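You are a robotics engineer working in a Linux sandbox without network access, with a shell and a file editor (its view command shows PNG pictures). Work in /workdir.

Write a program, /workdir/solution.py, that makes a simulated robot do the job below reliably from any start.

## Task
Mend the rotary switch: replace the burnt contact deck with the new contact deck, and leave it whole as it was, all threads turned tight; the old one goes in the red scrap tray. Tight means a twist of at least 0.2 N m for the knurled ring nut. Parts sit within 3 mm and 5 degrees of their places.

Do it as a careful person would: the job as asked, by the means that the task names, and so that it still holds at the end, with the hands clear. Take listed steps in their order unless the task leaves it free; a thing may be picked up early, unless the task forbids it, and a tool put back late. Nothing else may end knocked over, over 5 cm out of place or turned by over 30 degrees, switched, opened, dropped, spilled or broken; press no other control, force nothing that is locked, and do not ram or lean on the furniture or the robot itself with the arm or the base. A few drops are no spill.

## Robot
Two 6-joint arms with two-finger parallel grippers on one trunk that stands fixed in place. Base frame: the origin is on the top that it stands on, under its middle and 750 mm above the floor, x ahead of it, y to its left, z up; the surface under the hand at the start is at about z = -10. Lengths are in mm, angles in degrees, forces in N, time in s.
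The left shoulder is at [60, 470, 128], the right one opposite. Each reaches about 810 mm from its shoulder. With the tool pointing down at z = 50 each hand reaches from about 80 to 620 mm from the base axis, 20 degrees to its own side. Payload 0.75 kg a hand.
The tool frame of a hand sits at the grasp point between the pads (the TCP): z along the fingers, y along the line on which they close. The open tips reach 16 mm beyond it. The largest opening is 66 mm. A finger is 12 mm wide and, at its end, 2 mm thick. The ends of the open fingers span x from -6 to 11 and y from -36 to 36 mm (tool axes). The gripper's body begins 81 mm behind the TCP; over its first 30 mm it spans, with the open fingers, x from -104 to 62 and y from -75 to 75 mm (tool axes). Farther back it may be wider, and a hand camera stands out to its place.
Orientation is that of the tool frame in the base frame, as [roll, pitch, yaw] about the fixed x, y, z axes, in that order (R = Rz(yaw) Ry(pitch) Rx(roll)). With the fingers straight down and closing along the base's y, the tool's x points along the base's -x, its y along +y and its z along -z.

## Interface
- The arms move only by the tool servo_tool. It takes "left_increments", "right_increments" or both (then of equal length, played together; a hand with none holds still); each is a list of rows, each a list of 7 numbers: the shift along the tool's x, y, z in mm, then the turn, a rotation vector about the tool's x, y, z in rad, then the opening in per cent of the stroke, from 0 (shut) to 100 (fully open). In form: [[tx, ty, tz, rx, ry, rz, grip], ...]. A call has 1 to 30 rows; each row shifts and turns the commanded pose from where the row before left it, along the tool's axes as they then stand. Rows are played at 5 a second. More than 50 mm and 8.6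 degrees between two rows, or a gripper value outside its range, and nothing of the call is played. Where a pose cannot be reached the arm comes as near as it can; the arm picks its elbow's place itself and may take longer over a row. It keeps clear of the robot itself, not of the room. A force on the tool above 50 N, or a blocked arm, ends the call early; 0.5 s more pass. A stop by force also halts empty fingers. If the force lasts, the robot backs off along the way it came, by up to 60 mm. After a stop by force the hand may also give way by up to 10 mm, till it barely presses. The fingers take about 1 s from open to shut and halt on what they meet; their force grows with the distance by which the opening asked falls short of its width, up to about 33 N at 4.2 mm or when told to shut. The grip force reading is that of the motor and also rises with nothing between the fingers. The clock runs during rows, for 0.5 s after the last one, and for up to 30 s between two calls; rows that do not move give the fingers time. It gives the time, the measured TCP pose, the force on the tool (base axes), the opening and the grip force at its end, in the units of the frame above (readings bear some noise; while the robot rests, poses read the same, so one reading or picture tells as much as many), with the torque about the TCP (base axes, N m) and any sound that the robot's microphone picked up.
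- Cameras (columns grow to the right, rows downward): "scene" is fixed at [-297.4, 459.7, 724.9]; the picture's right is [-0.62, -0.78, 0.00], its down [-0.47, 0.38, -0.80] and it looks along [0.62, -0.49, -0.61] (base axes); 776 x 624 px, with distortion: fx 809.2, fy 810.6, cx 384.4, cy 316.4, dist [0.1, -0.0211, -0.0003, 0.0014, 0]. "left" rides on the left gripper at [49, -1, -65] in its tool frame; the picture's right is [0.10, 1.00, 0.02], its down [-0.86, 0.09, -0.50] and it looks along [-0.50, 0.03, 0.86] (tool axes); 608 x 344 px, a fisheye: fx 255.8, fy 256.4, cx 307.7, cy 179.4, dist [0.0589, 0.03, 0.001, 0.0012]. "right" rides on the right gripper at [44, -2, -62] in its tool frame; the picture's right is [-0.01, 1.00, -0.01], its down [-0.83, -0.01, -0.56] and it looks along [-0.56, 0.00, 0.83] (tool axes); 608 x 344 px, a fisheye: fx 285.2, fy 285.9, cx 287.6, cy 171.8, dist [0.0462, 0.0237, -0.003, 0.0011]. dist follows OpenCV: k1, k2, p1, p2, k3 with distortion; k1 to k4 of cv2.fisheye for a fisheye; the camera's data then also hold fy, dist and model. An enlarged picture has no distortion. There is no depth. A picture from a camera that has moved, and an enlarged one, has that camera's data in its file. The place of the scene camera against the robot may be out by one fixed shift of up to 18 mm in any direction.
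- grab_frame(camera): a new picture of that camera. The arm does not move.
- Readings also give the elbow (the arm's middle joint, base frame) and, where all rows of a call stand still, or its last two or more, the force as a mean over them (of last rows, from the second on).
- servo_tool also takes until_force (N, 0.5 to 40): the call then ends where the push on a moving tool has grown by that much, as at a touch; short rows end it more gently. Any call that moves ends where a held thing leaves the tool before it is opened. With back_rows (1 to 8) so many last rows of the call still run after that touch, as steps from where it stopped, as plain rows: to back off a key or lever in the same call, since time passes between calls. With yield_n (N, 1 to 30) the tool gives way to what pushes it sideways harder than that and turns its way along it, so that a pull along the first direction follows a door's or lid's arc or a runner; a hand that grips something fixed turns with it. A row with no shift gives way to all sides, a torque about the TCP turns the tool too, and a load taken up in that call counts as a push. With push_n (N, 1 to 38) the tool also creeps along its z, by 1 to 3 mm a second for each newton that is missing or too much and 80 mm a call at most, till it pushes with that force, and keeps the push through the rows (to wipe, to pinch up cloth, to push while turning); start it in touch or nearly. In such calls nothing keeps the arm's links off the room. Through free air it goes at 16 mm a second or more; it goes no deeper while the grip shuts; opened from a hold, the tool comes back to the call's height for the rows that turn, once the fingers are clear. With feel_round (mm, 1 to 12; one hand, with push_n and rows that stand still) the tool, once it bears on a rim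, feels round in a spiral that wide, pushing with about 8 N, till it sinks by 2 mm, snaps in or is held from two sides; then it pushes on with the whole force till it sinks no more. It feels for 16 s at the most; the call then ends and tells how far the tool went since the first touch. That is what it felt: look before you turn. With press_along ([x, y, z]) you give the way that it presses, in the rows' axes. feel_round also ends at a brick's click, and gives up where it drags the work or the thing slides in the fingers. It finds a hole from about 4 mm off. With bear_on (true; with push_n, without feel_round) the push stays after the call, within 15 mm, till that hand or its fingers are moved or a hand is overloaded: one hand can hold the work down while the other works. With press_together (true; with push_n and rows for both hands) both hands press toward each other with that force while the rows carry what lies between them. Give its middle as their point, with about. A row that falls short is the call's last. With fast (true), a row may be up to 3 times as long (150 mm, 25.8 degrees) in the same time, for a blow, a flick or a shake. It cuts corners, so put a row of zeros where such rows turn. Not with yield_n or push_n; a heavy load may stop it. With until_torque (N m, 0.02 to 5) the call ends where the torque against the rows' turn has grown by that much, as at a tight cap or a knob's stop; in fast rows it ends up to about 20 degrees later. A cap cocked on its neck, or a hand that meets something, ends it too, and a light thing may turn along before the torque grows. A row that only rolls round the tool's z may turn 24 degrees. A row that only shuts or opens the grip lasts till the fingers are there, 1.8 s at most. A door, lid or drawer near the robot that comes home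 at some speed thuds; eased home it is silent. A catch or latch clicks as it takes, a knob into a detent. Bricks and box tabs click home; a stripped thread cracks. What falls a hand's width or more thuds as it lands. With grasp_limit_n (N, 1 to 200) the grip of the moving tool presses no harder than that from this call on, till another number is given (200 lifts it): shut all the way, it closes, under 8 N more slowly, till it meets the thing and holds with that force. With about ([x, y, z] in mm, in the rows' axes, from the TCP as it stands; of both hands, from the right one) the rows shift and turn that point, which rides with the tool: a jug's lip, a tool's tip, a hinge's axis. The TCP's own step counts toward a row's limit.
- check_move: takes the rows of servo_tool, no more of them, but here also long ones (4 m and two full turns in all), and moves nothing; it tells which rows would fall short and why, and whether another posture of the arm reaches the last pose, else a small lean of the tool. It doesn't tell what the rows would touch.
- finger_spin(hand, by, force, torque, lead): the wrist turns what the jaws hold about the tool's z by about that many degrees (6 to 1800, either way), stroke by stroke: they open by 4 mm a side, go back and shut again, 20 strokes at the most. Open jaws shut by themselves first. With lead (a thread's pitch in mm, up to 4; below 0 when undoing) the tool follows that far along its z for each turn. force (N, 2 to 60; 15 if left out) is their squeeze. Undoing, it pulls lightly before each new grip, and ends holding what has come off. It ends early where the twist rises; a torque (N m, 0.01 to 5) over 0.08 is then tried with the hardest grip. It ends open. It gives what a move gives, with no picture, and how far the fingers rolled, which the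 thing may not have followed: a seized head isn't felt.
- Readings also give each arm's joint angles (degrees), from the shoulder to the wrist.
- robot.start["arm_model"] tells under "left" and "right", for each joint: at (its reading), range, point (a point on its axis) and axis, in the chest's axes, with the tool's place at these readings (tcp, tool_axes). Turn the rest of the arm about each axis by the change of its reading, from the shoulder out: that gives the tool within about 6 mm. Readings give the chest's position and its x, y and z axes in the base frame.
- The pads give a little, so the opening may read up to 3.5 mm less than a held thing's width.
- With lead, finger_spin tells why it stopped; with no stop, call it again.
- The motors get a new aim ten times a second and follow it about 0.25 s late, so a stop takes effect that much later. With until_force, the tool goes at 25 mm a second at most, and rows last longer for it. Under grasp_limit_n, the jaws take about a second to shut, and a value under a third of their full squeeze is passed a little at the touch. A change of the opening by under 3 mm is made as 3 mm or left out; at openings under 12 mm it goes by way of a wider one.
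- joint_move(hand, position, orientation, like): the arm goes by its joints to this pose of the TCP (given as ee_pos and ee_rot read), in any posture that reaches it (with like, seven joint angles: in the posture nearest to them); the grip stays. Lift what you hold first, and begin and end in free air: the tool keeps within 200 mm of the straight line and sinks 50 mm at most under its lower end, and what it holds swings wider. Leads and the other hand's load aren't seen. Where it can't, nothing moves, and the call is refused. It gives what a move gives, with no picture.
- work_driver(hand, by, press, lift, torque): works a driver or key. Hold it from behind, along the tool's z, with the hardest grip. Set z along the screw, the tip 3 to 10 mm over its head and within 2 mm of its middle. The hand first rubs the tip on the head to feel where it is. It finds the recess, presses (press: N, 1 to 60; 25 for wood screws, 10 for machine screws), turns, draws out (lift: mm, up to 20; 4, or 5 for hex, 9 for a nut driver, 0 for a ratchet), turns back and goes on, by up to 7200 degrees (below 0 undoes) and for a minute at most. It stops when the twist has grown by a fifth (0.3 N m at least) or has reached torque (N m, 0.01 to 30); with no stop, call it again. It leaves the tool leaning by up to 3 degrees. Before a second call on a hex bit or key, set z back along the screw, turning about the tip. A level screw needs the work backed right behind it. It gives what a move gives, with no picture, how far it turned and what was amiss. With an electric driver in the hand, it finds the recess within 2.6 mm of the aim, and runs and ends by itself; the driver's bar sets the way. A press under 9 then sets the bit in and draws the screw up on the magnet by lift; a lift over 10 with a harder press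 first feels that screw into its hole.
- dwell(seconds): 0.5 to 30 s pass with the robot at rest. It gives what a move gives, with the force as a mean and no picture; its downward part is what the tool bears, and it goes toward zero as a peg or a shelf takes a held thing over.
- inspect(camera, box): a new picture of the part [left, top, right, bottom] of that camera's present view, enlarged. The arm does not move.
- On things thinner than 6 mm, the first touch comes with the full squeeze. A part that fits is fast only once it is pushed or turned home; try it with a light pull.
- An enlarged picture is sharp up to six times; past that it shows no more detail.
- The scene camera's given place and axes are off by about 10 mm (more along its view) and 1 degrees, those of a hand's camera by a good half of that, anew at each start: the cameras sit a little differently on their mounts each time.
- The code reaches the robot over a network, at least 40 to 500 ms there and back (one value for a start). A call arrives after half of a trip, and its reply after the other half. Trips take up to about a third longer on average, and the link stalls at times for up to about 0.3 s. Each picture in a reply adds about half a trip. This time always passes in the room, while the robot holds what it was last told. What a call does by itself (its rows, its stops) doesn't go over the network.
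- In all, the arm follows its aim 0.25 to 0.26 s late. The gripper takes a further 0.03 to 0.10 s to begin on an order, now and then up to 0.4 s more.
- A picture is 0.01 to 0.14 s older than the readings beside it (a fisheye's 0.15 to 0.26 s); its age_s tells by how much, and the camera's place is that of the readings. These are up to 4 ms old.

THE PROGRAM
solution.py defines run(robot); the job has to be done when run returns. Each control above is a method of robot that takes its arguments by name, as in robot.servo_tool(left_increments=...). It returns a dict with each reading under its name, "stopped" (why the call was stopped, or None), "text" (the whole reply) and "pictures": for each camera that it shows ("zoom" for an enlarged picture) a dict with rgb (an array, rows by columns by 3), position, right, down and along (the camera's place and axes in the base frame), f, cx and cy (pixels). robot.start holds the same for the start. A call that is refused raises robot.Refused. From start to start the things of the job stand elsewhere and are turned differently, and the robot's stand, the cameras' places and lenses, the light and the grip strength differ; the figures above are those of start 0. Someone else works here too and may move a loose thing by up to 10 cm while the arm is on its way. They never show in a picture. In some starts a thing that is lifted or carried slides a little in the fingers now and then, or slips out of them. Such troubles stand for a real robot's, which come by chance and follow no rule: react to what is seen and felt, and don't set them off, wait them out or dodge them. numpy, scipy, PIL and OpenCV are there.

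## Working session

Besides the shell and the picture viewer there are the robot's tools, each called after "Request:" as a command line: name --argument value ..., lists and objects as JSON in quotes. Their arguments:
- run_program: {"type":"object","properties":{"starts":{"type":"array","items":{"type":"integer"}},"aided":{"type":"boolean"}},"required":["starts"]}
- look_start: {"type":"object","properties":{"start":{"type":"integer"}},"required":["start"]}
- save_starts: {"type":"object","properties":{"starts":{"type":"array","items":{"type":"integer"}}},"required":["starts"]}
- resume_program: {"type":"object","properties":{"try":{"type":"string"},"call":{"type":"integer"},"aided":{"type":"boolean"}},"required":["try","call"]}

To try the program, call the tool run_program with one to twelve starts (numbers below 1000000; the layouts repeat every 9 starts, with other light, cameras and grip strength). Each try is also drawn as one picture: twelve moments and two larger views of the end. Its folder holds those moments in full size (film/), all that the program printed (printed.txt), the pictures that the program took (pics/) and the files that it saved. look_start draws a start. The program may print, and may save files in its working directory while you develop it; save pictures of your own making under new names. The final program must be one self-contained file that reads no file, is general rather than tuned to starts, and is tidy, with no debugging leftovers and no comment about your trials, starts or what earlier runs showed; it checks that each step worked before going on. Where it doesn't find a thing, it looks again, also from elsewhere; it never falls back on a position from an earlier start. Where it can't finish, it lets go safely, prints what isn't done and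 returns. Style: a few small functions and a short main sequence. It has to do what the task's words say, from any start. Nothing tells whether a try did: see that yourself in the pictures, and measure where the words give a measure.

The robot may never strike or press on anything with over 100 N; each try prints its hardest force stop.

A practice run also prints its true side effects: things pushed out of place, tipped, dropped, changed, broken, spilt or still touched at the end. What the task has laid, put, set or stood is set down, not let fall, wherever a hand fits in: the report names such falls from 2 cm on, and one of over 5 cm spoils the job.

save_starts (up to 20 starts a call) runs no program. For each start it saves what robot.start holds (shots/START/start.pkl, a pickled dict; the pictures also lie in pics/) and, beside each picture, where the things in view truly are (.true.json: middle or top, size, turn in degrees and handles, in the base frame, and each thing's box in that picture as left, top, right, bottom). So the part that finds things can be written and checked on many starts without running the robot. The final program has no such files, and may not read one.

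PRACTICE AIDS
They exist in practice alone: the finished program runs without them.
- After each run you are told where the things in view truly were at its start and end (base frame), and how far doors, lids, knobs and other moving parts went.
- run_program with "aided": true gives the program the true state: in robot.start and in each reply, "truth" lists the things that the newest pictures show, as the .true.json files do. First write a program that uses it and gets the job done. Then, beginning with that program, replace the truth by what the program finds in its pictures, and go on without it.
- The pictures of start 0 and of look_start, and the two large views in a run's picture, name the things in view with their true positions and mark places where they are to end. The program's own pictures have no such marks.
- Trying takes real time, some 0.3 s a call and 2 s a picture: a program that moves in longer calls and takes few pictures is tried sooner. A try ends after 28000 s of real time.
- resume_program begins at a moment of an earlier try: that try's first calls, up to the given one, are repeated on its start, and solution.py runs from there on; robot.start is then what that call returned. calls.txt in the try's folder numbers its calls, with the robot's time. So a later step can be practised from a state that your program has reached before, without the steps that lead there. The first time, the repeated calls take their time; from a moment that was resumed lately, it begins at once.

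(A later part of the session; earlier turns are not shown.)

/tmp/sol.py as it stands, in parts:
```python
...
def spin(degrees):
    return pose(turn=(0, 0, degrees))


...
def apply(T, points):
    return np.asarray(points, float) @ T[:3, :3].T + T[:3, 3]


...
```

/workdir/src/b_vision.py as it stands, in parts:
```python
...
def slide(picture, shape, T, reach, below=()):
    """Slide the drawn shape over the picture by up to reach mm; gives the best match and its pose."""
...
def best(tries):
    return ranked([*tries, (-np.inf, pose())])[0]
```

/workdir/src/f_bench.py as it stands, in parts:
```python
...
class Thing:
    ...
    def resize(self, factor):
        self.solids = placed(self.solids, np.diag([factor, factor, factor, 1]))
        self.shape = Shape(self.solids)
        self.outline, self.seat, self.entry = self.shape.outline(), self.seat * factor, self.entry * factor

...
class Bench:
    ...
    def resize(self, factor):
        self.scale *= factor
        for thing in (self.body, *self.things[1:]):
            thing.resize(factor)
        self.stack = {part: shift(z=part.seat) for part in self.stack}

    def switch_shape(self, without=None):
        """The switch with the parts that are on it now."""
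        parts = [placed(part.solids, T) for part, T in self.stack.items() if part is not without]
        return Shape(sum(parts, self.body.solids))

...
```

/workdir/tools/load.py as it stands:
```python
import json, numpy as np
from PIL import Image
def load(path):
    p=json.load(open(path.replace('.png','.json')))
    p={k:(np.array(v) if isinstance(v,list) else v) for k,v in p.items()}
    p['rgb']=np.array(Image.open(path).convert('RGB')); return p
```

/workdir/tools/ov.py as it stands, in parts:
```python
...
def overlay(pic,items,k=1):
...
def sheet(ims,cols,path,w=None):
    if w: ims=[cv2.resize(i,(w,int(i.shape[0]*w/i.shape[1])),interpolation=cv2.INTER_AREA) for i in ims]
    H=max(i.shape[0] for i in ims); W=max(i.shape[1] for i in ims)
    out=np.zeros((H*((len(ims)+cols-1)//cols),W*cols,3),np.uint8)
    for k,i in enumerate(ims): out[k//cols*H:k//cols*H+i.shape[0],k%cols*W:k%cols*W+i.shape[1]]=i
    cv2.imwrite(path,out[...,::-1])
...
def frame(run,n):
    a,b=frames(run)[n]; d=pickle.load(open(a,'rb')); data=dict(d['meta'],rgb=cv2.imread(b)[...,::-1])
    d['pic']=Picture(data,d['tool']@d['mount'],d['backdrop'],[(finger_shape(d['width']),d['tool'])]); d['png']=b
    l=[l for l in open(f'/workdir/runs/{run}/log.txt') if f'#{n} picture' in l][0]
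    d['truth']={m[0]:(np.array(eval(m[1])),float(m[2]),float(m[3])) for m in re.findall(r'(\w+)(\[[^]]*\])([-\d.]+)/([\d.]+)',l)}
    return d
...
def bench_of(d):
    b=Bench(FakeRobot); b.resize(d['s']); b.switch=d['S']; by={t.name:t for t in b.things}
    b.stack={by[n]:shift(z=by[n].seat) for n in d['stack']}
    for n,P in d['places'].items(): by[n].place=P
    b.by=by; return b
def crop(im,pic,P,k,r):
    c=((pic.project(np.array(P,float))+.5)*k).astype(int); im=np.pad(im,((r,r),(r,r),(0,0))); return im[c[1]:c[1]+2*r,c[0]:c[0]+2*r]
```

```bash
cd /workdir; cat tools/flow.sh; grep -nE "^(STEP|SETBACK|DEV|LOST|pick|put_down|lead)|  seen|  held|  spindle" runs/070_start245/log.txt | awk '/STEP put_on new deck/{f=1} f' | cut -c1-170 | head -120
```

```text
#!/bin/bash
# short flow of a run from call a to b
awk -v a=${2:-0} -v b=${3:-99999} '/^      #/{n=substr($1,2)+0} n>=a&&n<=b&&/^(pick|STEP|put_down|SETB|LOST|lead|DEV|  (gripped|seen|spindle|print|held|touched|try|down))/{print n, $0}' /workdir/runs/$1/log.txt | grep -vE "${4:-NOTHING}" | sed -E 's/ +/ /g; s/\[ /[/g; s/([0-9]\.[0-9])[0-9]( |\])/\1\2/2g' | cut -c1-140
583:STEP put_on new deck
590:pick right new deck 180.0 0.0 0.64 [ 237.95 -171.3     1.19   -0.12    0.25  -74.63]
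598:  seen new deck 0.74 [ 4.09  5.32 -3.33 -1.25  2.35 -0.22]
599:  seen more (0,) 0.75 [ 244.15 -173.83   -2.18] 2.88
605:  seen new deck 0.78 [ 0.35  0.25  0.43 -0.58  0.38  0.13]
606:  seen more (0,) 0.8 [ 244.5  -174.12   -1.77] 3.52
621:  held new deck 0.91 moved [ 0.69 -0.    0.05 -0.23  0.16  0.36] in tool [ 3.11  0.   21.22] w 44.5
625:DEV drop new deck 1 3
627:SETBACK the new deck has slipped from the fingers
628:STEP put_on new deck
632:LOST new deck [ 306.9   -24.6   130.82 -141.59 -110.7     0.1 ]
646:  spindle new deck 0.21 [ 0.13 -1.44 -1.51  0.59 -0.05 -0.22]
647:  spindle new deck 0.26 [  0.16  -1.44  -1.45   0.47   0.44 -90.16]
648:lead new deck [307.34 -20.85   0.  ] right 0.33
657:lead new deck [351.05 -31.53   6.  ] right 0.94
663:  seen new deck 0.08 [-5.27  0.23  5.16  0.37  0.17 76.48]
664:  seen more (0,) 0.49 [341.05 -38.15  30.72] 95.93
665:  seen more (20, 45) 0.46 [341.05 -38.15  30.72] 95.93
666:lead new deck [263.62 -10.18   6.  ] left 0.29
677:  seen new deck 0.22 [  29.26   47.43   -4.45   -0.44    0.48 -105.19]
678:  seen more (0,) 0.15 [292.88  37.25   1.55] 0.57
679:  seen more (20, 45) 0.5 [292.45  37.09  17.27] 178.65
680:lead new deck [318.72  25.78   6.  ] left 0.24
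689:  seen new deck -0.18 [  20.38  -53.84    0.     -0.     -0.   -150.  ]
690:  seen more (0,) -0.23 [339.1  -28.06   6.  ] 0.0
691:  seen more (20, 45) -0.18 [339.1  -28.06   6.  ] 0.0
692:lead new deck [295.95 -67.48   6.  ] right 0.09
704:  seen new deck -0.07 [-20.14  10.94  -0.73   0.16  -0.06 165.48]
705:  seen more (0,) 0.37 [261.15 -55.32  33.41] 88.96
706:  seen more (20, 45) 0.19 [261.15 -55.32  33.41] 88.96
707:lead new deck [307.34 -20.85  49.46] right 0.33
713:  seen new deck 0.05 [  -5.4    -0.26   -1.92    0.13    0.12 -114.39]
714:  seen more (0,) 0.27 [298.61 -20.92  63.21] 179.1
715:  seen more (20, 45) 0.34 [302.53 -19.43  66.95] 58.12
739:lead new deck [240.  12.   0.] left 0.23
746:  seen new deck -0.37 [11.43 -6.   -0.    0.    0.   -0.  ]
747:  seen more (0,) -0.34 [251.43   6.    -0.  ] 0.0
748:  seen more (20, 45) -0.2 [312.36  21.38  26.53] 140.17
749:lead new deck [396. -20.   0.] left 7.55
758:  seen new deck 0.03 [ 34.73  44.43  -0.33   0.09   0.2  -13.36]
759:  seen more (0,) 0.13 [411.28  10.27  22.56] 89.82
760:  seen more (20, 45) 0.34 [446.13  22.3   25.55] 113.65
761:lead new deck [320.  76.   0.] left 0.22
767:  seen new deck -0.29 [-12.29 -52.36   0.12  -0.    -0.   -30.36]
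768:  seen more (0,) -0.25 [314.43  23.03  15.23] 179.99
769:  seen more (20, 45) -0.2 [305.42  22.38  27.47] 133.78
770:lead new deck [220. -72.   0.] right 0.21
782:  seen scale plate 0.73 [  2.33  -1.58   0.57   0.54   1.93 179.9 ]
783:  seen more (0,) 0.74 [159.08 -99.24   2.14] 0.58
785:  seen new deck -0.15 [-3.75 -3.08 -0.01 -0.01 -0.02 80.5 ]
786:  seen more (0,) -0.08 [215.59 -78.09  15.09] 179.83
787:  seen more (20, 45) 0.43 [254.04 -45.18  16.91] 62.96
788:lead new deck [ 224. -108.    0.] right 0.11
794:  seen scale plate 0.56 [ 1.37  0.44  1.35 -0.28 -0.85  0.12]
795:  seen more (0,) 0.56 [ 159.13 -100.68    3.5 ] 1.02
796:  seen more (20, 45) 0.54 [ 159.13 -100.68    3.5 ] 1.02
797:  seen new deck 0.27 [-62.87   1.95  -0.65   0.     0.31 164.7 ]
798:  seen more (0,) 0.42 [ 181.21 -118.09   25.12] 89.6
799:  seen more (20, 45) 0.53 [ 158.07 -108.03   31.27] 128.87
800:lead new deck [420. -72.   0.] right 1.4
806:  seen new deck 0.23 [ 29.86 -14.46  -0.36   0.2   -0.08 -93.18]
807:  seen more (0,) 0.38 [468.23 -45.48  25.24] 88.87
808:  seen more (20, 45) 0.39 [468.23 -45.48  25.24] 88.87
809:lead new deck [408.  64.   0.] left 1.49
820:  seen new deck -0.3 [  -2.62   52.83   -0.21   -0.02    0.01 -127.45]
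821:  seen more (0,) -0.36 [405.38 116.83  -0.21] 0.02
822:  seen more (20, 45) 0.18 [403.84 135.49  12.  ] 94.39
823:lead new deck [ 404. -112.    0.] right 0.48
834:  seen new deck 0.28 [35.13 44.24  1.52 -0.08 -0.18 84.63]
835:  seen more (0,) 0.34 [447.69 -77.59  22.64] 88.92
836:  seen more (20, 45) 0.43 [437.42 -77.17  29.05] 132.85
868:lead new deck [404.  16.   0.] left 1.09
874:  seen new deck -0.37 [ -32.68   -2.22   -0.02   -0.     -0.   -180.  ]
875:  seen more (0,) -0.33 [341.4   41.8   22.79] 89.87
876:  seen more (20, 45) -0.3 [341.4   41.8   22.79] 89.87
877:lead new deck [ 348. -152.    0.] right 0.32
889:  seen knob 0.74 [  3.85  -0.95  -4.62   0.09  -2.06 178.46]
890:  seen more (0,) 0.72 [ 335.26 -203.7    -4.39] 0.67
891:  seen new deck -0.16 [-25.71 -42.08  -0.36   0.03   0.04 149.38]
892:  seen more (0,) 0.06 [ 346.9  -207.26   22.44] 89.98
893:  seen more (20, 45) -0.01 [ 346.9  -207.26   22.44] 89.98
894:lead new deck [ 156.95 -101.07    1.59] right 0.26
900:  seen scale plate 0.85 [ 1.21 -0.49  0.51 -0.01 -0.1   0.09]
902:  seen new deck 0.02 [ -0.46  -0.51  -0.48   0.02   0.03 179.65]
903:  seen more (0,) 0.04 [ 156.49 -101.58    1.1 ] 0.02
904:  seen more (20, 45) 0.12 [176.17 -53.92  21.34] 172.77
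905:lead new deck [ 337.27 -207.15    0.2 ] right 0.31
911:  seen knob 0.85 [-2.22  0.44 -3.41 -0.3   0.21  0.1 ]
912:  seen new deck -0.14 [-13.93  14.56   0.04   0.01  -0.01 154.06]
913:  seen more (0,) 0.04 [ 330.09 -204.87   25.49] 91.08
914:  seen more (20, 45) 0.02 [ 330.09 -204.87   25.49] 91.08
915:lead new deck [ 436.77 -280.13    0.3 ] right 0.48
921:  seen ring nut 0.78 [ 3.25 -0.28 -4.48 -0.18 -0.04  0.03]
922:  seen more (0,) 0.78 [ 440.02 -280.41   -4.18] 0.13
923:  seen new deck -0.16 [  4.41  -3.11  -1.11  -0.1    0.06 145.54]
924:  seen more (0,) -0.07 [ 433.31 -294.7    25.88] 88.64
925:  seen more (20, 45) -0.12 [ 433.31 -294.7    25.88] 88.64
926:lead new deck [ 234.4  -358.38    5.51] right 7.39
932:  seen burnt deck 0.78 [ 0.61  0.12 -3.22 -0.02  0.26  0.24]
933:  seen more (0,) 0.79 [ 233.8  -358.63    2.29] 0.24
934:  seen new deck 0.28 [  -1.32   -0.41   -5.44   -0.05    0.23 -168.55]
935:  seen more (0,) 0.35 [ 232.41 -359.09   13.02] 177.44
936:  seen more (20, 45) 0.35 [ 232.41 -359.09   13.02] 177.44
937:pick left new deck 90.0 118.0 7.9 [ 158.07 -108.03   31.27  -77.45  111.06  -42.31]
948:  seen scale plate 0.61 [27.74 55.01 -1.04 -1.38  0.32 88.87]
949:  seen more (0,) 0.19 [ 204.18 -141.4     2.26] 1.04
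950:  seen more (20, 45) 0.78 [ 204.89 -141.56    1.06] 1.52
952:  seen new deck -0.13 [-7.37 -0.89  3.8  26.17 82.5  70.14]
953:  seen more (0,) -0.12 [ 163.39 -101.62   30.98] 126.68
954:  seen more (20, 45) -0.09 [ 154.83 -113.5    24.45] 151.74
955:SETBACK the new deck is not where it was
956:STEP put_on new deck
963:lead new deck [ 158.07 -108.03    0.  ] right 0.25
975:lead new deck [ 156. -100.    0.] right 0.27
980:  seen scale plate 0.84 [  27.6    55.63    0.08    1.86   -4.07 -179.54]
981:  seen more (0,) 0.3 [ 158.52 -100.25    2.1 ] 1.34
983:  seen new deck 0.06 [  0.65  -1.47   0.16   0.09  -0.07 -29.76]
984:  seen more (0,) 0.06 [ 156.65 -101.47    0.16] 0.11
985:  seen more (20, 45) 0.33 [ 157.65 -101.4    12.47] 131.32
986:lead new deck [136. -40.   0.] right 0.72
```

```bash
cd /workdir; tools/flow.sh 070_start245 0 99999 "seen|lead" | awk '/STEP put_on new deck/{f=1} f' | head -70; grep -E "picture" runs/070_start245/log.txt | grep -oE "#[0-9]+ |deck\[[^]]*\][-0-9./]*" | paste -sd' ' | sed 's/#/\n#/g' | grep deck | awk '{k=$2$3$4; if(k!=p) print; p=k}' | head -40
```

```text
394 STEP put_on new deck
399 pick right new deck 180.0 0.0 0.64 [237.9 -171.3 1.1 -0.1 0.2 -74.6]
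415 gripped 44.5 45.32 [0.4 -1.1 1.7 0.1 0.1 -0.4]
418 held new deck 0.91 moved [0.6 -0. 0.0 -0.2 0.1 0.3] in tool [3.1 0. 21.2] w 44.5
420 DEV drop new deck 1 3
421 SETBACK the new deck has slipped from the fingers
421 STEP put_on new deck
424 LOST new deck [306.9 -24.6 130.82 -141.5 -110.7 0.1 ]
436 spindle new deck 0.21 [0.1 -1.4 -1.5 0.5 -0.0 -0.2]
436 spindle new deck 0.26 [0.1 -1.4 -1.4 0.4 0.4 -90.1]
531 print 0.14 [np.int64(53), np.int64(3), np.int64(0), np.int64(0)]
616 print 0.13 [np.int64(53), np.int64(4), np.int64(0), np.int64(0)]
631 pick left new deck 90.0 118.0 7.9 [158.07 -108.0 31.2 -77.4 111.0 -42.3]
639 print 0.13 [np.int64(36), np.int64(0), np.int64(0), np.int64(0)]
639 SETBACK the new deck is not where it was
639 STEP put_on new deck
657 print 0.13 [np.int64(53), np.int64(2), np.int64(0), np.int64(0)]
662 print 0.14 [np.int64(28), np.int64(2), np.int64(0), np.int64(0)]
700 print 0.07 [np.int64(3), np.int64(0), np.int64(0), np.int64(52)]
705 print 0.12 [np.int64(56), np.int64(2), np.int64(0), np.int64(0)]
853 pick left new deck 180.0 135.0 8.84 [132.7 -29.4 19.3 108.1 -141.4 0.5]
862 SETBACK the new deck calls for another grasp
862 STEP put_on new deck
881 print 0.14 [np.int64(52), np.int64(5), np.int64(0), np.int64(0)]
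886 print 0.13 [np.int64(55), np.int64(5), np.int64(0), np.int64(0)]
927 print 0.13 [np.int64(60), np.int64(3), np.int64(0), np.int64(0)]
964 print 0.09 [np.int64(58), np.int64(4), np.int64(0), np.int64(0)]
1009 print 0.14 [np.int64(60), np.int64(4), np.int64(0), np.int64(0)]
1087 print 0.14 [np.int64(56), np.int64(4), np.int64(0), np.int64(0)]
1092 print 0.13 [np.int64(52), np.int64(5), np.int64(0), np.int64(0)]
1133 print 0.12 [np.int64(61), np.int64(4), np.int64(0), np.int64(0)]
1138 print 0.14 [np.int64(57), np.int64(3), np.int64(0), np.int64(0)]
1171 print 0.08 [np.int64(49), np.int64(2), np.int64(0), np.int64(0)]
1216 print 0.14 [np.int64(3), np.int64(0), np.int64(0), np.int64(62)]
1285 pick left new deck 90.0 135.0 11.06 [133.9 -27. 15.2 24.7 177.6 0.9]
1294 SETBACK the new deck calls for another grasp
1294 STEP put_on new deck
1313 print 0.15 [np.int64(54), np.int64(4), np.int64(0), np.int64(0)]
1318 print 0.13 [np.int64(54), np.int64(5), np.int64(0), np.int64(0)]
1359 print 0.13 [np.int64(62), np.int64(4), np.int64(0), np.int64(0)]
1364 print 0.14 [np.int64(59), np.int64(5), np.int64(0), np.int64(0)]
1520 print 0.15 [np.int64(54), np.int64(4), np.int64(0), np.int64(0)]
1525 print 0.12 [np.int64(4), np.int64(0), np.int64(0), np.int64(52)]
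1566 print 0.13 [np.int64(63), np.int64(0), np.int64(0), np.int64(0)]
1603 print 0.09 [np.int64(56), np.int64(4), np.int64(0), np.int64(0)]
1648 print 0.15 [np.int64(60), np.int64(5), np.int64(0), np.int64(0)]
1718 pick right new deck -90.0 180.0 13.04 [134.0 -26.6 14.9 24.7 177.5 1.5]
1723 print 0.19 [np.int64(0), np.int64(0), np.int64(0), np.int64(16)]
1741 gripped 49.6 50.85 [-0.0 0.0 -1.8 0.1 -0.1 -0.0]
1744 held new deck 0.47 moved [-0.0 0.4 1.6 -0.5 -0.0 0.2] in tool [1.4 -0.0 5.3] w 49.6
1744 put_down right new deck [252. -148. 15.26 90.3 155.7 -0.0] 179.99
1745 DEV drop new deck 1 7
1746 SETBACK the new deck has slipped from the fingers
1746 STEP put_on new deck
1749 LOST new deck [252.68 -145.5 145.5 46.2 -173.0 1.6]
1763 print 0.14 [np.int64(50), np.int64(0), np.int64(0), np.int64(0)]
1763 pick left new deck 90.0 0.0 1.32 [227.9 -46.6 -7.1 -0.3 0.3 -98.1]
1797 SETBACK the new deck is not where it was
1797 STEP put_on new deck
1817 print 0.14 [np.int64(50), np.int64(2), np.int64(0), np.int64(0)]
1833 print 0.13 [np.int64(53), np.int64(2), np.int64(0), np.int64(0)]
1849 print 0.13 [np.int64(5), np.int64(0), np.int64(0), np.int64(58)]
1891 pick right new deck -90.0 0.0 1.52 [227.7 -47.0 -6.3 -0.3 0.3 -98.1]
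1909 gripped 49.6 50.85 [-0.3 -0.4 -2.1 -0.0 -0.1 0.0]
1912 held new deck 0.79 moved [-0.0 0.6 0.2 0.0 0.2 -0.1] in tool [2.2 -0.0 18.0] w 49.6
1912 put_down right new deck [252.01 -147.9 0.0 0.2 0.1 -120.1] 0.22
1917 held new deck 0.82 moved [-0.0 -0.0 -0.0 -0.2 0.0 -0.0] in tool [2.1 -0.0 18.0] w 49.6
1934 touched at [-3.24 0.1 -6.0 -0.1 0.6 -0.1]
1946 pick right new deck 180.0 0.0 0.42 [253.7 -145.2 -5.9 0.7 0.7 -120.2]
1960 gripped 44.5 45.32 [-1.4 0.3 -1.4 0.2 -0.2 -0.1]
#4  deck[242.0, -172.0, -1.0]-74.0/0 
#418  deck[239.0, -172.0, 19.0]-75.0/1 
#434  deck[131.0, -24.0, -1.0]-105.0/180 
#1744  deck[131.0, -24.0, 16.0]-105.0/180 
#1758  deck[224.0, -45.0, -1.0]-98.0/0 
#1912  deck[224.0, -45.0, 15.0]-98.0/0 
#1917  deck[251.0, -143.0, 38.0]-120.0/2 
#1946  deck[252.0, -141.0, -1.0]-120.0/0 
#1963  deck[251.0, -140.0, 20.0]-121.0/0 
#1968  deck[301.0, -15.0, 110.0]77.0/4 
#1973  deck[300.0, -15.0, 102.0]77.0/4 
#1992  deck[300.0, -15.0, 94.0]76.0/4 
#2011  deck[298.0, -15.0, 94.0]77.0/4 
#2030  deck[306.0, -18.0, 82.0]77.0/10 
#2043  deck[303.0, -19.0, 92.0]77.0/5 
#2064  deck[240.0, -144.0, 42.0]76.0/6 
#2088  deck[245.0, -140.0, -1.0]76.0/0 
#2105  deck[244.0, -138.0, 22.0]76.0/1 
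#2110  deck[305.0, -20.0, 107.0]76.0/1 
#2117  deck[304.0, -20.0, 101.0]76.0/2 
#2140  deck[307.0, -19.0, 92.0]75.0/6 
#2172  deck[307.0, -18.0, 93.0]76.0/7 
#2198  deck[307.0, -18.0, 93.0]76.0/5 
#2217  deck[305.0, -17.0, 93.0]76.0/6 
#2257  deck[249.0, -147.0, 25.0]59.0/1 
#2279  deck[248.0, -149.0, -1.0]60.0/0 
#2295  deck[248.0, -146.0, 21.0]59.0/1 
#2300  deck[306.0, -19.0, 109.0]76.0/2 
#2303  deck[305.0, -21.0, 99.0]76.0/2 
#2331  deck[307.0, -18.0, 92.0]75.0/5 
#2357  deck[307.0, -19.0, 94.0]75.0/6 
#2389  deck[308.0, -17.0, 93.0]75.0/4 
#2412  deck[307.0, -18.0, 93.0]76.0/4 
#2445  deck[250.0, -146.0, 26.0]60.0/2 
#2467  deck[249.0, -147.0, -1.0]59.0/0 
#2485  deck[250.0, -146.0, 21.0]59.0/0 
#2490  deck[304.0, -20.0, 111.0]77.0/2 
#2497  deck[305.0, -20.0, 98.0]76.0/2 
#2523  deck[307.0, -19.0, 92.0]75.0/5 
#2578  deck[308.0, -18.0, 90.0]75.0/3 
```

```bash
cd /workdir; tools/flow.sh 070_start245 1934 2310 "lead" | head -60; awk '/^      #/{n=substr($1,2)+0} n>=1944&&n<=1970' runs/070_start245/log.txt | grep -v glide | cut -c1-200
```

```text
1934 touched at [-3.24 0.1 -6.0 -0.1 0.6 -0.1]
1946 pick right new deck 180.0 0.0 0.42 [253.7 -145.2 -5.9 0.7 0.7 -120.2]
1952 seen new deck 0.8 [-3.76 2.2 2.8 -1.9 0.0 -0.6]
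1952 seen more (0,) 0.75 [257.5 -143.1 -3.0] 2.29
1956 seen new deck 0.8 [0.47 0.9 0.9 -1.3 -0.1 0.1]
1956 seen more (0,) 0.79 [258.1 -144.0 -2.1] 3.58
1960 gripped 44.5 45.32 [-1.4 0.3 -1.4 0.2 -0.2 -0.1]
1963 held new deck 0.84 moved [1.0 -0.0 0.3 -0.4 -0.3 -0.1] in tool [1.5 0.0 17.7] w 44.5
1968 held new deck 0.9 moved [-0.14 -0.0 -0.1 -0.1 0.0 0.0] in tool [1.4 0.0 17.8] w 44.5
1973 held new deck 0.9 moved [-0.04 0. -0.0 0.0 0.0 0.0] in tool [1.4 0.0 17.9] w 44.5
1978 try 0 [0. 0.] [1.24 -0.4 92.4 -0.1 -0.6 0.0]
1980 down [1.24 -0.3 92.5 -0.0 -0.6 0.0] 51.4 [-1.3 -2.9 14.9]
1983 down [-0.83 0.3 92.3 -0.0 -0.8 -0.3 ] 51.4 [2.3 5.9 18.4]
1986 down [0.32 -0.0 92.3 0.0 -0.9 -0.8] 51.4 [-0.6 0. 14.4]
1989 down [1.3 0.31 92.3 0.0 -1.3 -1.1] 51.4 [-2.1 -3.6 13.4]
1992 held new deck 0.9 moved [-0.02 -0. 0.0 -0.0 0.2 0. ] in tool [1.3 0.0 17.8] w 44.5
1997 try 1 [-0.66 0.6] [0.3 0.3 92.4 -0.1 -0.4 -0.0]
1999 down [0.53 0.4 92.4 -0.1 -0.4 -0.0] 51.4 [-1.9 -3.3 24.4]
2002 down [0.75 0.8 92.2 -0.2 -1.1 -0.2] 51.4 [-4. -5.5 21. ]
2005 down [1.52 0.8 91.7 -0.0 -1.9 -0.4 ] 51.4 [2.5 6.1 26.8]
2008 down [0.1 1.37 91.7 0.0 -2.4 -0.6] 51.4 [-2.2 -6.3 21.8]
2011 held new deck 0.92 moved [-0.3 0.0 0.3 0.0 2.4 0.1] in tool [1.0 0.0 17.4] w 44.5
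2016 try 2 [0.11 -1.2] [2.8 0.3 90.4 0.0 -0.8 0.2]
2018 down [2.89 0.3 90.3 0.0 -0.8 0.2] 51.4 [1.3 11.7 31.8]
2021 down [2.39 -0.0 89.7 0.4 -1.8 0.4] 51.4 [-0.2 3.6 25.3]
2024 down [2.22 -0.2 89.7 0.8 -2.6 0.6] 51.4 [-2.2 2.1 26.1]
2027 down [-2.08 -7.5 69.7 0.9 -1.6 -0.0] 51.4 [-1.7 3.4 25.1]
2030 held new deck 0.89 moved [-0.6 -0.0 2.3 -0.2 8.8 0.4] in tool [0.4 0.0 15.0] w 44.5
2035 try 3 [0.95 1.2] [-2.3 -4.1 87.2 -0.3 0.5 -0.3]
2040 down [-2.37 -4.7 81.0 -0.3 0.5 -0.1] 51.4 [11.9 5.9 15.3]
2043 held new deck 0.84 moved [-0.0 -0.0 -0.0 -0.1 0.1 -0.0] in tool [0.3 0.1 15.1] w 44.5
2048 try 4 [-1.77 -0.3] [-2.9 -4.1 86.6 -0.3 0.1 -0.0]
2053 down [-2.51 -4.9 80.8 -0.3 -0.2 -0.2] 51.4 [13.7 0. 13.8]
2054 SETBACK the new deck doesn't go onto the spindle
2054 STEP put_on new deck
2059 put_down right new deck [252.13 -148.0 0.4 -0.8 -0.6 75.2] 1.02
2064 held new deck 0.85 moved [0.0 -0.0 0.0 -0.2 -0.0 -0.0] in tool [0.4 0.1 15.0] w 44.5
2077 touched at [2.05 0.1 -0.1 -0.0 0.3 0.5]
2088 pick right new deck -0.0 0.0 0.12 [252.5 -146.0 0.3 -1.1 -0.3 75.8]
2094 seen new deck 0.81 [3.4 6.5 -0.4 0.9 0.2 0.6]
2094 seen more (0,) 0.76 [246.9 -141.1 -0.2] 0.68
2097 seen new deck 0.82 [0.2 -0.7 -0.3 0.8 0. 0.1 ]
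2097 seen more (0,) 0.8 [247.74 -141. -0.6] 0.99
2102 gripped 44.5 45.32 [-0.2 -1.0 0.5 0.1 -0.2 -0.2]
2105 held new deck 0.89 moved [0.6 0.0 0.4 0.8 -0.1 -0.2] in tool [1.0 0.0 19.6] w 44.5
2110 held new deck 0.92 moved [-0.0 0.0 -0.0 0.3 0.0 0.0] in tool [1.1 0.0 19.6] w 44.5
2117 held new deck 0.91 moved [-0.0 0. 0.0 0. 0.0 0.0] in tool [1.1 0.0 19.6] w 44.5
2118 try 0 [0. 0.] [0.28 0.0 88.1 0.0 -0.1 0.1]
2122 down [0.81 -0.1 84.1 0.0 -0.3 0.1 ] 51.4 [6.4 11. 13.5]
2131 down [2.24 -2.3 70.3 -0.3 -1.1 -0.3] 51.4 [5.2 11.4 15.1]
2134 down [2. -2.56 70.6 -1.1 -2.3 -0.9] 51.4 [4.3 9.1 14.8]
2137 down [1.94 -2.6 71.1 -1.9 -3.5 -1.4 ] 51.4 [4.6 10.4 14.7]
2140 held new deck 0.91 moved [-0.0 0. 0.0 -0.0 0.2 -0.0] in tool [1.1 0.0 19.6] w 44.5
2141 try 1 [-0.66 0.6] [-1.1 0.6 87.1 -0.1 -0.1 -0.4]
2148 down [1.43 -0.1 84.1 -0.2 -0.8 -0.3] 51.4 [4.6 9.2 18.8]
2152 down [1.47 -0.4 83.6 -0.7 -2.0 -0.4] 51.4 [3.5 7.6 12.4]
2163 down [1.72 -2.7 71.3 -1.6 -3.1 -0.4] 51.4 [5.1 8.3 12.8]
2169 down [2.36 -3.0 71.8 -2.2 -4.4 -0.9] 51.4 [-0.5 -1.9 15.2]
2172 held new deck 0.9 moved [-0.02 -0.0 0.0 -0.0 0.1 -0.0] in tool [1.1 0.0 19.6] w 44.5
2173 try 2 [0.11 -1.2] [-0.1 -1.7 88.1 0.1 -0.0 0.0]
      #1944 r t4732.3 n1 [307.7, -22.8, 137.7] [178.6, 2.9, 73.5] F [6.6, 9.8, 3.3] M [-0.29, 0.08, 0.02] w 64.6
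      #1946 picture deck[252.0, -141.0, -1.0]-120.0/0 plat[156.0, -97.0, -5.0]-105.0/0 nut[446.0, -284.0, -4.0]167.0/0 knob[339.0, -204.0, 4.0]-46.0/0 burnt[239.0, -359.0, 3.0]-169.0/0 tray[246.0, -36
  switch 0.54 [-2.27 -1.94 -4.53 -2.94  0.69  0.47]
pick right new deck 180.0 0.0 0.42 [ 253.79 -145.23   -5.95    0.79    0.7  -120.27]
      #1947 r t4734.6 n1 [307.7, -22.8, 137.7] [178.6, 2.9, 73.5] F [4.1, 7.0, 2.3] M [-0.28, 0.1, 0.04] w 64.6
      #1948 r t4735.7 n2 [305.2, -21.7, 142.6] [176.0, 3.1, 73.9] F [-0.8, -1.3, -7.4] M [0.34, -0.09, 0.04] w 64.6
      #1949 r t4740.8 n22 [251.3, -143.1, 138.4] [-174.6, -2.9, -123.6] F [7.2, 14.1, 2.1] M [-0.29, 0.22, -0.09] w 64.6
      #1950 r t4742.8 n7 [249.1, -144.2, 54.7] [-175.4, -0.1, -122.8] F [0.0, 2.5, 6.1] M [-0.29, 0.15, 0.02] w 64.6
      #1952 picture deck[252.0, -141.0, -1.0]-120.0/0 plat[156.0, -97.0, -5.0]-105.0/0 nut[446.0, -284.0, -4.0]167.0/0 knob[339.0, -204.0, 4.0]-46.0/0 burnt[239.0, -359.0, 3.0]-169.0/0 tray[246.0, -36
  seen new deck 0.8 [-3.76  2.22  2.88 -1.93  0.04 -0.69]
  seen more (0,) 0.75 [ 257.59 -143.14   -3.02] 2.29
      #1953 r t4748.4 n3 [254.6, -142.9, 37.8] [-177.0, 0.1, -123.7] F [0.8, 3.0, 6.0] M [-0.37, 0.12, 0.01] w 64.6
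      #1954 r t4749.5 n2 [254.1, -144.1, 32.3] [-177.2, -1.0, -123.6] F [-7.9, -9.4, -0.2] M [0.19, -0.16, 0.0] w 64.6
      #1956 picture deck[252.0, -141.0, -1.0]-120.0/0 plat[156.0, -97.0, -5.0]-105.0/0 nut[446.0, -284.0, -4.0]167.0/0 knob[339.0, -204.0, 4.0]-46.0/0 burnt[239.0, -359.0, 3.0]-169.0/0 tray[246.0, -36
  seen new deck 0.8 [ 0.47  0.9   0.92 -1.39 -0.13  0.18]
  seen more (0,) 0.79 [ 258.14 -144.04   -2.14] 3.58
      #1957 r t4754.8 n2 [256.1, -143.3, 29.6] [-178.3, -0.8, -123.1] F [-1.8, -0.6, 4.1] M [-0.38, 0.13, -0.01] w 64.6
      #1958 r t4755.8 n1 [256.2, -143.2, 29.4] [-178.4, -0.8, -123.1] F [-1.5, -2.1, 3.4] M [-0.37, 0.17, 0.0] w 59.5
      #1959 r t4757.3 n4 [255.4, -142.8, 9.7] [-178.8, -0.9, -123.4] F [0.9, 2.0, 5.5] M [-0.35, 0.11, 0.04] w 59.5
      #1960 r t4759.1 n1 [254.6, -143.7, 8.3] [-178.8, -0.9, -123.4] F [-4.7, -7.6, 3.1] M [0.41, -0.3, -0.03] w 44.5
  gripped 44.5 45.32 [-1.49  0.38 -1.4   0.23 -0.2  -0.19]
      #1961 r t4760.5 n4 [254.8, -142.8, 29.0] [-178.8, -1.0, -123.5] F [-0.2, -0.2, -9.5] M [0.3, -0.23, 0.07] w 44.5
      #1963 picture deck[251.0, -140.0, 20.0]-121.0/0 plat[156.0, -97.0, -5.0]-105.0/0 nut[446.0, -284.0, -4.0]167.0/0 knob[339.0, -204.0, 4.0]-46.0/0 burnt[239.0, -359.0, 3.0]-169.0/0 tray[246.0, -36
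  held new deck 0.84 moved [ 1.08 -0.04  0.35 -0.47 -0.32 -0.17] in tool [ 1.59  0.04 17.75] w 44.5
      #1964 r t4764.6 n9 [255.9, -138.9, 146.0] [-175.4, -1.2, -123.5] F [0.3, -1.2, -8.0] M [0.33, -0.1, 0.03] w 44.5
      #1965 r t4769.7 n22 [302.9, -22.8, 144.8] [175.5, 3.2, 74.2] F [-7.6, -17.2, -5.6] M [0.29, -0.09, 0.09] w 44.5
      #1966 r t4771.0 n3 [302.5, -21.6, 119.7] [175.9, 3.4, 74.1] F [2.0, 3.2, 5.7] M [-0.35, 0.07, 0.01] w 44.5
      #1968 picture deck[301.0, -15.0, 110.0]77.0/4 plat[156.0, -97.0, -5.0]-105.0/0 nut[446.0, -284.0, -4.0]167.0/0 knob[339.0, -204.0, 4.0]-46.0/0 burnt[239.0, -359.0, 3.0]-169.0/0 tray[246.0, -361.
  held new deck 0.9 moved [-0.14 -0.04 -0.14 -0.18  0.05  0.05] in tool [ 1.45  0.08 17.89] w 44.5
      #1969 r t4773.8 n3 [302.5, -22.3, 109.5] [176.5, 3.1, 73.8] F [6.3, 12.8, 4.3] M [-0.36, 0.08, 0.01] w 44.5
      #1970 r t4774.9 n2 [302.4, -21.8, 112.1] [176.5, 3.1, 73.8] F [-5.0, -13.4, -5.5] M [0.42, -0.12, 0.05] w 44.5
```

```bash
cd /workdir; awk '/^      #/{n=substr($1,2)+0} /^(  switch|measure|worker|seek|mount|  spindle|  print|STEP)/{if(n<440) print n,$0}' runs/070_start245/log.txt | cut -c1-170; cat tools/show.py; cat tools/flips.py
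```

```text
 STEP survey
7 mount 1.0 [ 2.2  -0.18  7.25  0.    0.04 -0.05]
15 mount 1.0 [-0.1   2.47 -7.37 -0.01  0.07 -0.1 ]
44   switch 0.64 [-0.93 15.9  -8.87  0.52 -1.52 -0.73]
48   switch 0.63 [   0.58    1.43    2.88    0.89    4.19 -179.89]
51   switch 0.44 [-0.31  0.36 -0.96  1.15 -0.62  0.  ]
54   switch 0.45 [ 1.01  5.27 -1.34  1.47 -1.42  0.11]
57   switch 0.46 [ 1.38  8.55 -0.73  2.97 -0.63 -0.04]
60   switch 0.46 [ 1.91  4.47  1.96  3.   -0.91 -0.02]
63   switch 0.44 [-1.27  3.7  -0.52  1.97  0.19  0.55]
63 measure 1.02 3.44 [1.18 1.3  1.01 1.03 0.56]
65   switch 0.45 [-0.07 -0.44  2.99  0.23  0.   -0.2 ]
72   switch 0.83 [ -4.91  -0.19   2.58   1.21   1.04 177.64]
101 seek scrap tray 0.96 [ 242.47 -360.25   -0.28    0.07    0.06  -79.19]
101 seek new deck 0.75 [ 239.85 -168.49    0.15   -0.04    0.09  -74.8 ]
101 worker right [307.34 -20.85   0.     0.     0.    76.27] [array([  23.25,   -7.52,    9.98,    1.97,   -0.96, -177.63]), array([-1.38,  1.02,  9.45,  2.47,  0.35,  2.
101 STEP take_off knob
106   switch 0.57 [ 0.4  -3.55  0.55 -2.06 -0.25 -0.36]
110   switch 0.45 [ 0.02  0.01 -0.87  0.99 -0.15 -0.87]
146 STEP take_off ring nut
152   switch 0.56 [-1.33  3.84 -1.74  1.49  1.16  1.2 ]
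216   switch 0.49 [ 1.44 -0.61  6.14  0.11 -1.27 -0.25]
218   spindle ring nut 0.99 [ 0.04  0.71 -2.   -0.36 -0.04 -0.01]
224   switch 0.56 [ 1.87 -2.3  -4.37 -0.92 -0.03 -0.2 ]
227   switch 0.56 [-0.31 -0.52 -1.38  0.11 -0.06  0.07]
246 STEP take_off ring nut
263 STEP take_off scale plate
268   switch 0.65 [0.03 0.27 0.79 0.33 0.09 0.19]
273   switch 0.63 [-0.42 -0.28 -0.67  0.04  0.07 -0.07]
310 STEP scrap burnt deck
316   switch 0.54 [ 0.18 -0.36  1.37 -0.45 -0.55 -0.23]
319   switch 0.58 [-0.3   0.11 -0.13  0.17  0.37  0.21]
334 STEP scrap burnt deck
394 STEP put_on new deck
399   switch 0.55 [-2.78  0.31  1.6  -2.18  1.16  0.44]
421 STEP put_on new deck
434   switch 0.47 [ 2.34  1.85  4.78  1.97 -0.69 -0.15]
436   spindle new deck 0.21 [ 0.13 -1.44 -1.51  0.59 -0.05 -0.22]
436   spindle new deck 0.26 [  0.16  -1.44  -1.45   0.47   0.44 -90.16]
import sys; sys.path.insert(0,'/workdir/tools')
from ov import *
ims=[]
for a in sys.argv[3:]:
    run,ns=a.split(':'); F=frames(run)
    for n in ns.split(','): ims.append(cv2.imread(F[max(k for k in F if k<=int(n))][1])[...,::-1])
sheet(ims,int(sys.argv[1]),'/tmp/a.png',int(sys.argv[2]))
import glob,re,os,sys,collections
tot=collections.Counter()
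for d in sorted(glob.glob('/workdir/runs/0[3-9]*_start*')):
    if int(os.path.basename(d)[:3])<int(sys.argv[1]) or not os.path.exists(d+'/log.txt'): continue
    inpick=None;n=0;k=0
    for l in open(d+'/log.txt',errors='ignore'):
        if l.startswith('      #'): n=int(l.split()[0][1:])
        if l.startswith('pick'): inpick=True;k=0
        elif l.startswith(('STEP','  gripped')): inpick=False
        m=re.match(r'  seen (new deck|knob|scale plate) ([-\d.]+) \[(.*)\]',l)
        if m and inpick:
            v=[float(x) for x in m[3].split()]; tot[m[1]]+=1; k+=1
            if abs(v[5])>60 and float(m[2])>.55 and (k>1 or abs(v[0])+abs(v[1])<25): print(os.path.basename(d),n,k,m[1],m[2],v)
print(tot)
```

```bash
cd /workdir; python tools/show.py 3 500 070_start245:44,48,72; grep -h -E "^  switch" runs/0[4-7]*/log.txt | awk '{print int($2*20)/20}' | sort -n | uniq -c | paste -sd' '; for f in runs/0[4-7]*/log.txt; do awk '/^measure/{m=1} /^  switch/{ if(!m){k++; if(k<=2) s=s" "$2; else t=t" "$2} else {j++; if(j<=2) u=u" "$2}} END{if(k) print FILENAME, s, "|", t, "|", u}' $f; done | sed 's#runs/##; s#/log.txt##' | awk '$2<0.8||$3<0.8||$5<0.7||$12<0.7' | head -50
```

```text
     12 0.25       2 0.3       9 0.35       6 0.4      25 0.45      27 0.5      49 0.55     120 0.6     145 0.65     260 0.7     410 0.75     718 0.8    1032 0.85     427 0.9      53 0.95
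040_start45  0.81 0.79 |  0.83 0.82 0.8 0.83 |  0.83 0.77
040_start46  0.96 0.78 |  0.82 0.81 0.81 0.89 |  0.89 0.79
040_start47  0.9 0.82 |  0.85 0.79 0.79 0.89 |  0.89 0.8
040_start48  0.85 0.84 |  0.77 0.78 0.81 0.84 |  0.85 0.79
041_start46  0.94 0.91 |  | 
044_start57  0.91 0.83 |  0.81 0.75 0.77 0.88 |  0.88 0.84
044_start59  0.88 0.79 |  0.81 0.79 0.81 0.86 |  0.86 0.85
044_start60  0.61 0.54 |  0.59 0.6 0.63 0.66 |  0.66 0.91
044_start61  0.84 0.74 |  0.78 0.74 0.77 0.84 |  0.83 0.87
044_start62  0.92 0.81 |  0.85 0.81 0.86 0.86 |  0.86 0.78
044_start63  0.67 0.66 |  0.69 0.7 0.68 0.72 |  0.72 0.79
044_start64  0.95 0.78 |  0.8 0.83 0.81 0.85 |  0.86 0.85
044_start65  0.84 0.83 |  0.87 0.88 0.83 0.86 |  0.87 0.89
044_start66  0.9 0.88 |  0.87 0.83 0.84 0.93 |  0.92 0.93
044_start67  0.81 0.73 |  0.79 0.81 0.83 0.8 |  0.8 0.71
044_start68  0.65 0.61 |  0.61 0.68 0.66 0.63 |  0.64 0.63
044_start69  0.92 0.79 |  0.81 0.85 0.87 0.89 |  0.89 0.9
045_start70  0.88 0.8 |  0.82 0.78 0.82 0.87 |  0.88 0.87
045_start71  0.93 0.79 |  0.75 0.78 0.77 0.84 |  0.81 0.73
045_start72  0.88 0.81 |  0.79 0.81 0.86 0.85 |  0.84 0.83
045_start73  0.87 0.85 |  0.79 0.79 0.82 0.92 |  0.92 0.86
045_start74  0.89 0.78 |  0.84 0.86 0.82 0.91 |  0.91 0.85
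045_start75  0.89 0.83 |  0.8 0.81 0.85 0.89 |  0.89 0.93
045_start76  0.89 0.81 |  0.82 0.85 0.86 0.88 |  0.88 0.83
045_start77  0.89 0.83 |  0.79 0.75 0.8 0.89 |  0.88 0.8
045_start78  0.9 0.78 |  0.8 0.82 0.81 0.87 |  0.87 0.88
047_start1001  0.87 0.68 |  0.79 0.87 0.88 0.84 |  0.85 0.8
047_start10010  0.87 0.8 |  0.78 0.83 0.85 0.87 |  0.85 0.84
047_start11011  0.67 0.6 |  0.62 0.71 0.7 0.65 |  0.65 0.88
047_start12012  0.93 0.79 |  0.84 0.77 0.77 0.88 |  0.88 0.87
047_start2002  0.87 0.76 |  0.67 0.79 0.77 0.81 |  0.82 0.57
047_start3003  0.8 0.71 |  0.83 0.77 0.73 0.86 |  0.85 0.9
047_start4004  0.81 0.77 |  0.75 0.79 0.82 0.87 |  0.87 0.8
047_start5005  0.79 0.87 |  0.76 0.8 0.85 0.79 |  0.81 0.82
047_start6006  0.85 0.84 |  0.83 0.86 0.88 0.89 |  0.9 0.9
047_start7007  0.91 0.79 |  0.83 0.87 0.86 0.9 |  0.9 0.82
047_start8008  0.9 0.84 |  0.77 0.78 0.86 0.9 |  0.9 0.86
047_start9009  0.91 0.79 |  0.76 0.8 0.86 0.87 |  0.87 0.84
048_start111  0.85 0.87 |  0.82 0.83 0.88 0.87 |  0.86 0.82
048_start112  0.91 0.81 |  0.84 0.82 0.86 0.89 |  0.9 0.83
048_start113  0.9 0.77 |  0.83 0.84 0.83 0.89 |  0.89 0.81
048_start114  0.87 0.77 |  0.87 0.78 0.79 0.89 |  0.9 0.95
048_start115  0.85 0.87 |  0.8 0.79 0.83 0.85 |  0.86 0.9
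048_start116  0.88 0.81 |  0.81 0.77 0.79 0.87 |  0.87 0.81
048_start117  0.93 0.85 |  0.82 0.84 0.86 0.92 |  0.92 0.79
048_start118  0.84 0.79 |  0.8 0.86 0.82 0.86 |  0.86 0.81
048_start119  0.92 0.74 |  0.87 0.85 0.8 0.89 |  0.9 0.87
049_start117  0.83 0.76 |  0.68 | 
050_start113  0.83 0.88 |  | 
051_start120  0.88 0.8 |  0.81 0.88 0.86 0.91 |  0.91 0.92
```

View /tmp/a.png

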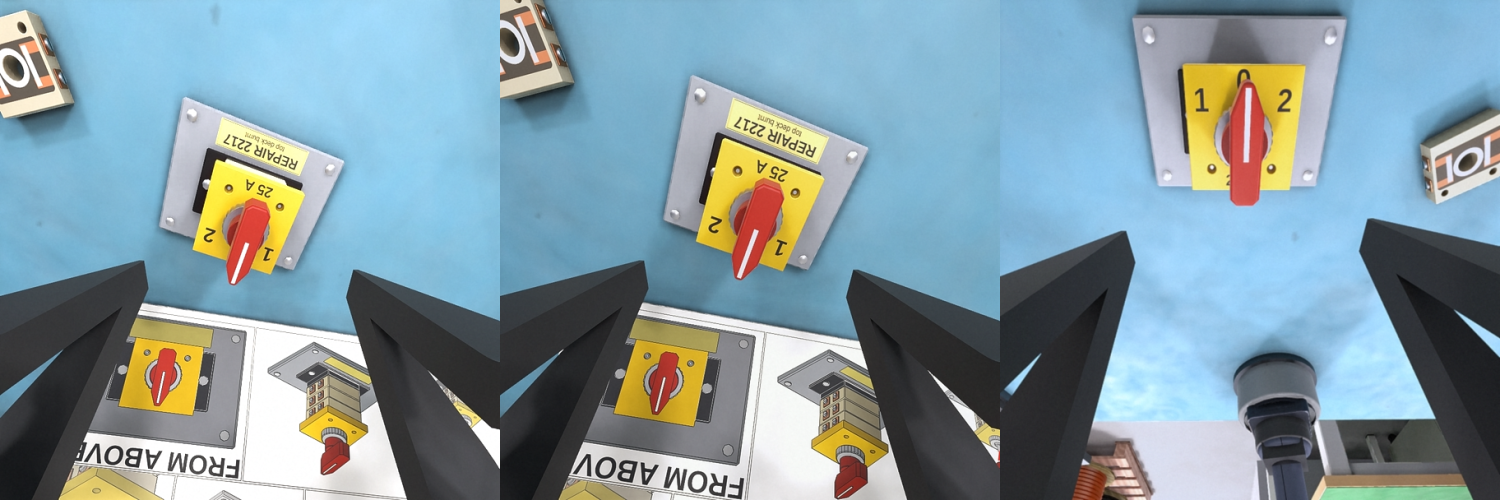

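```bash
cd /workdir; cat > /tmp/t11.py <<'EOF'
import sys; sys.path.insert(0,'/workdir/tools')
from ov import *
ims=[]
for run,n in (('070_start245',48),('044_start60',None),('044_start68',None)):
    if n is None:
        L=open(f'/workdir/runs/{run}/log.txt').read().split('\n'); i=[i for i,l in enumerate(L) if l.startswith('  switch')][1]; n=int(L[i-1].split()[0][1:])
    d=frame(run,n); b=bench_of(d); b.resize(d['s']/b.scale); pic=d['pic']; shape=b.switch_shape()
    for flip in (0,180):
        slid=[slide(pic,shape,b.switch@spin(y+flip),50)[1] for y in (-8,0,8)]
        fits=[fit(pic, shape, T, (20, 20, 20, 6, 6, 10), reaches=(24, 16, 10, 6, 4, 3)) for T in slid]
        s,T=best(fits); print(run,flip,[round(f[0],2) for f in fits],slide(pic,shape,T,1)[0],pic.backdrop)
        ims.append(crop(overlay(pic,[(shape,T)],2),pic,apply(T,(0,0,40)),2,260))
sheet(ims[::2]+ims[1::2],3,'/tmp/a.png')
EOF
python /tmp/t11.py
```

```text
070_start245 0 [np.float64(0.62), np.float64(0.62), np.float64(0.61)] 0.9117097854614258 [144.5  207.24 227.02]
070_start245 180 [np.float64(0.61), np.float64(0.6), np.float64(0.63)] 0.8553071618080139 [144.5  207.24 227.02]
044_start60 0 [np.float64(0.54), np.float64(0.54), np.float64(0.54)] 0.9198009967803955 [125.67 167.39 200.51]
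044_start60 180 [np.float64(0.42), np.float64(0.42), np.float64(0.42)] 0.8596200942993164 [125.67 167.39 200.51]
044_start68 0 [np.float64(0.6), np.float64(0.61), np.float64(0.6)] 0.9188443422317505 [127.37 174.84 211.92]
044_start68 180 [np.float64(0.39), np.float64(0.41), np.float64(0.43)] 0.8696617484092712 [127.37 174.84 211.92]
```

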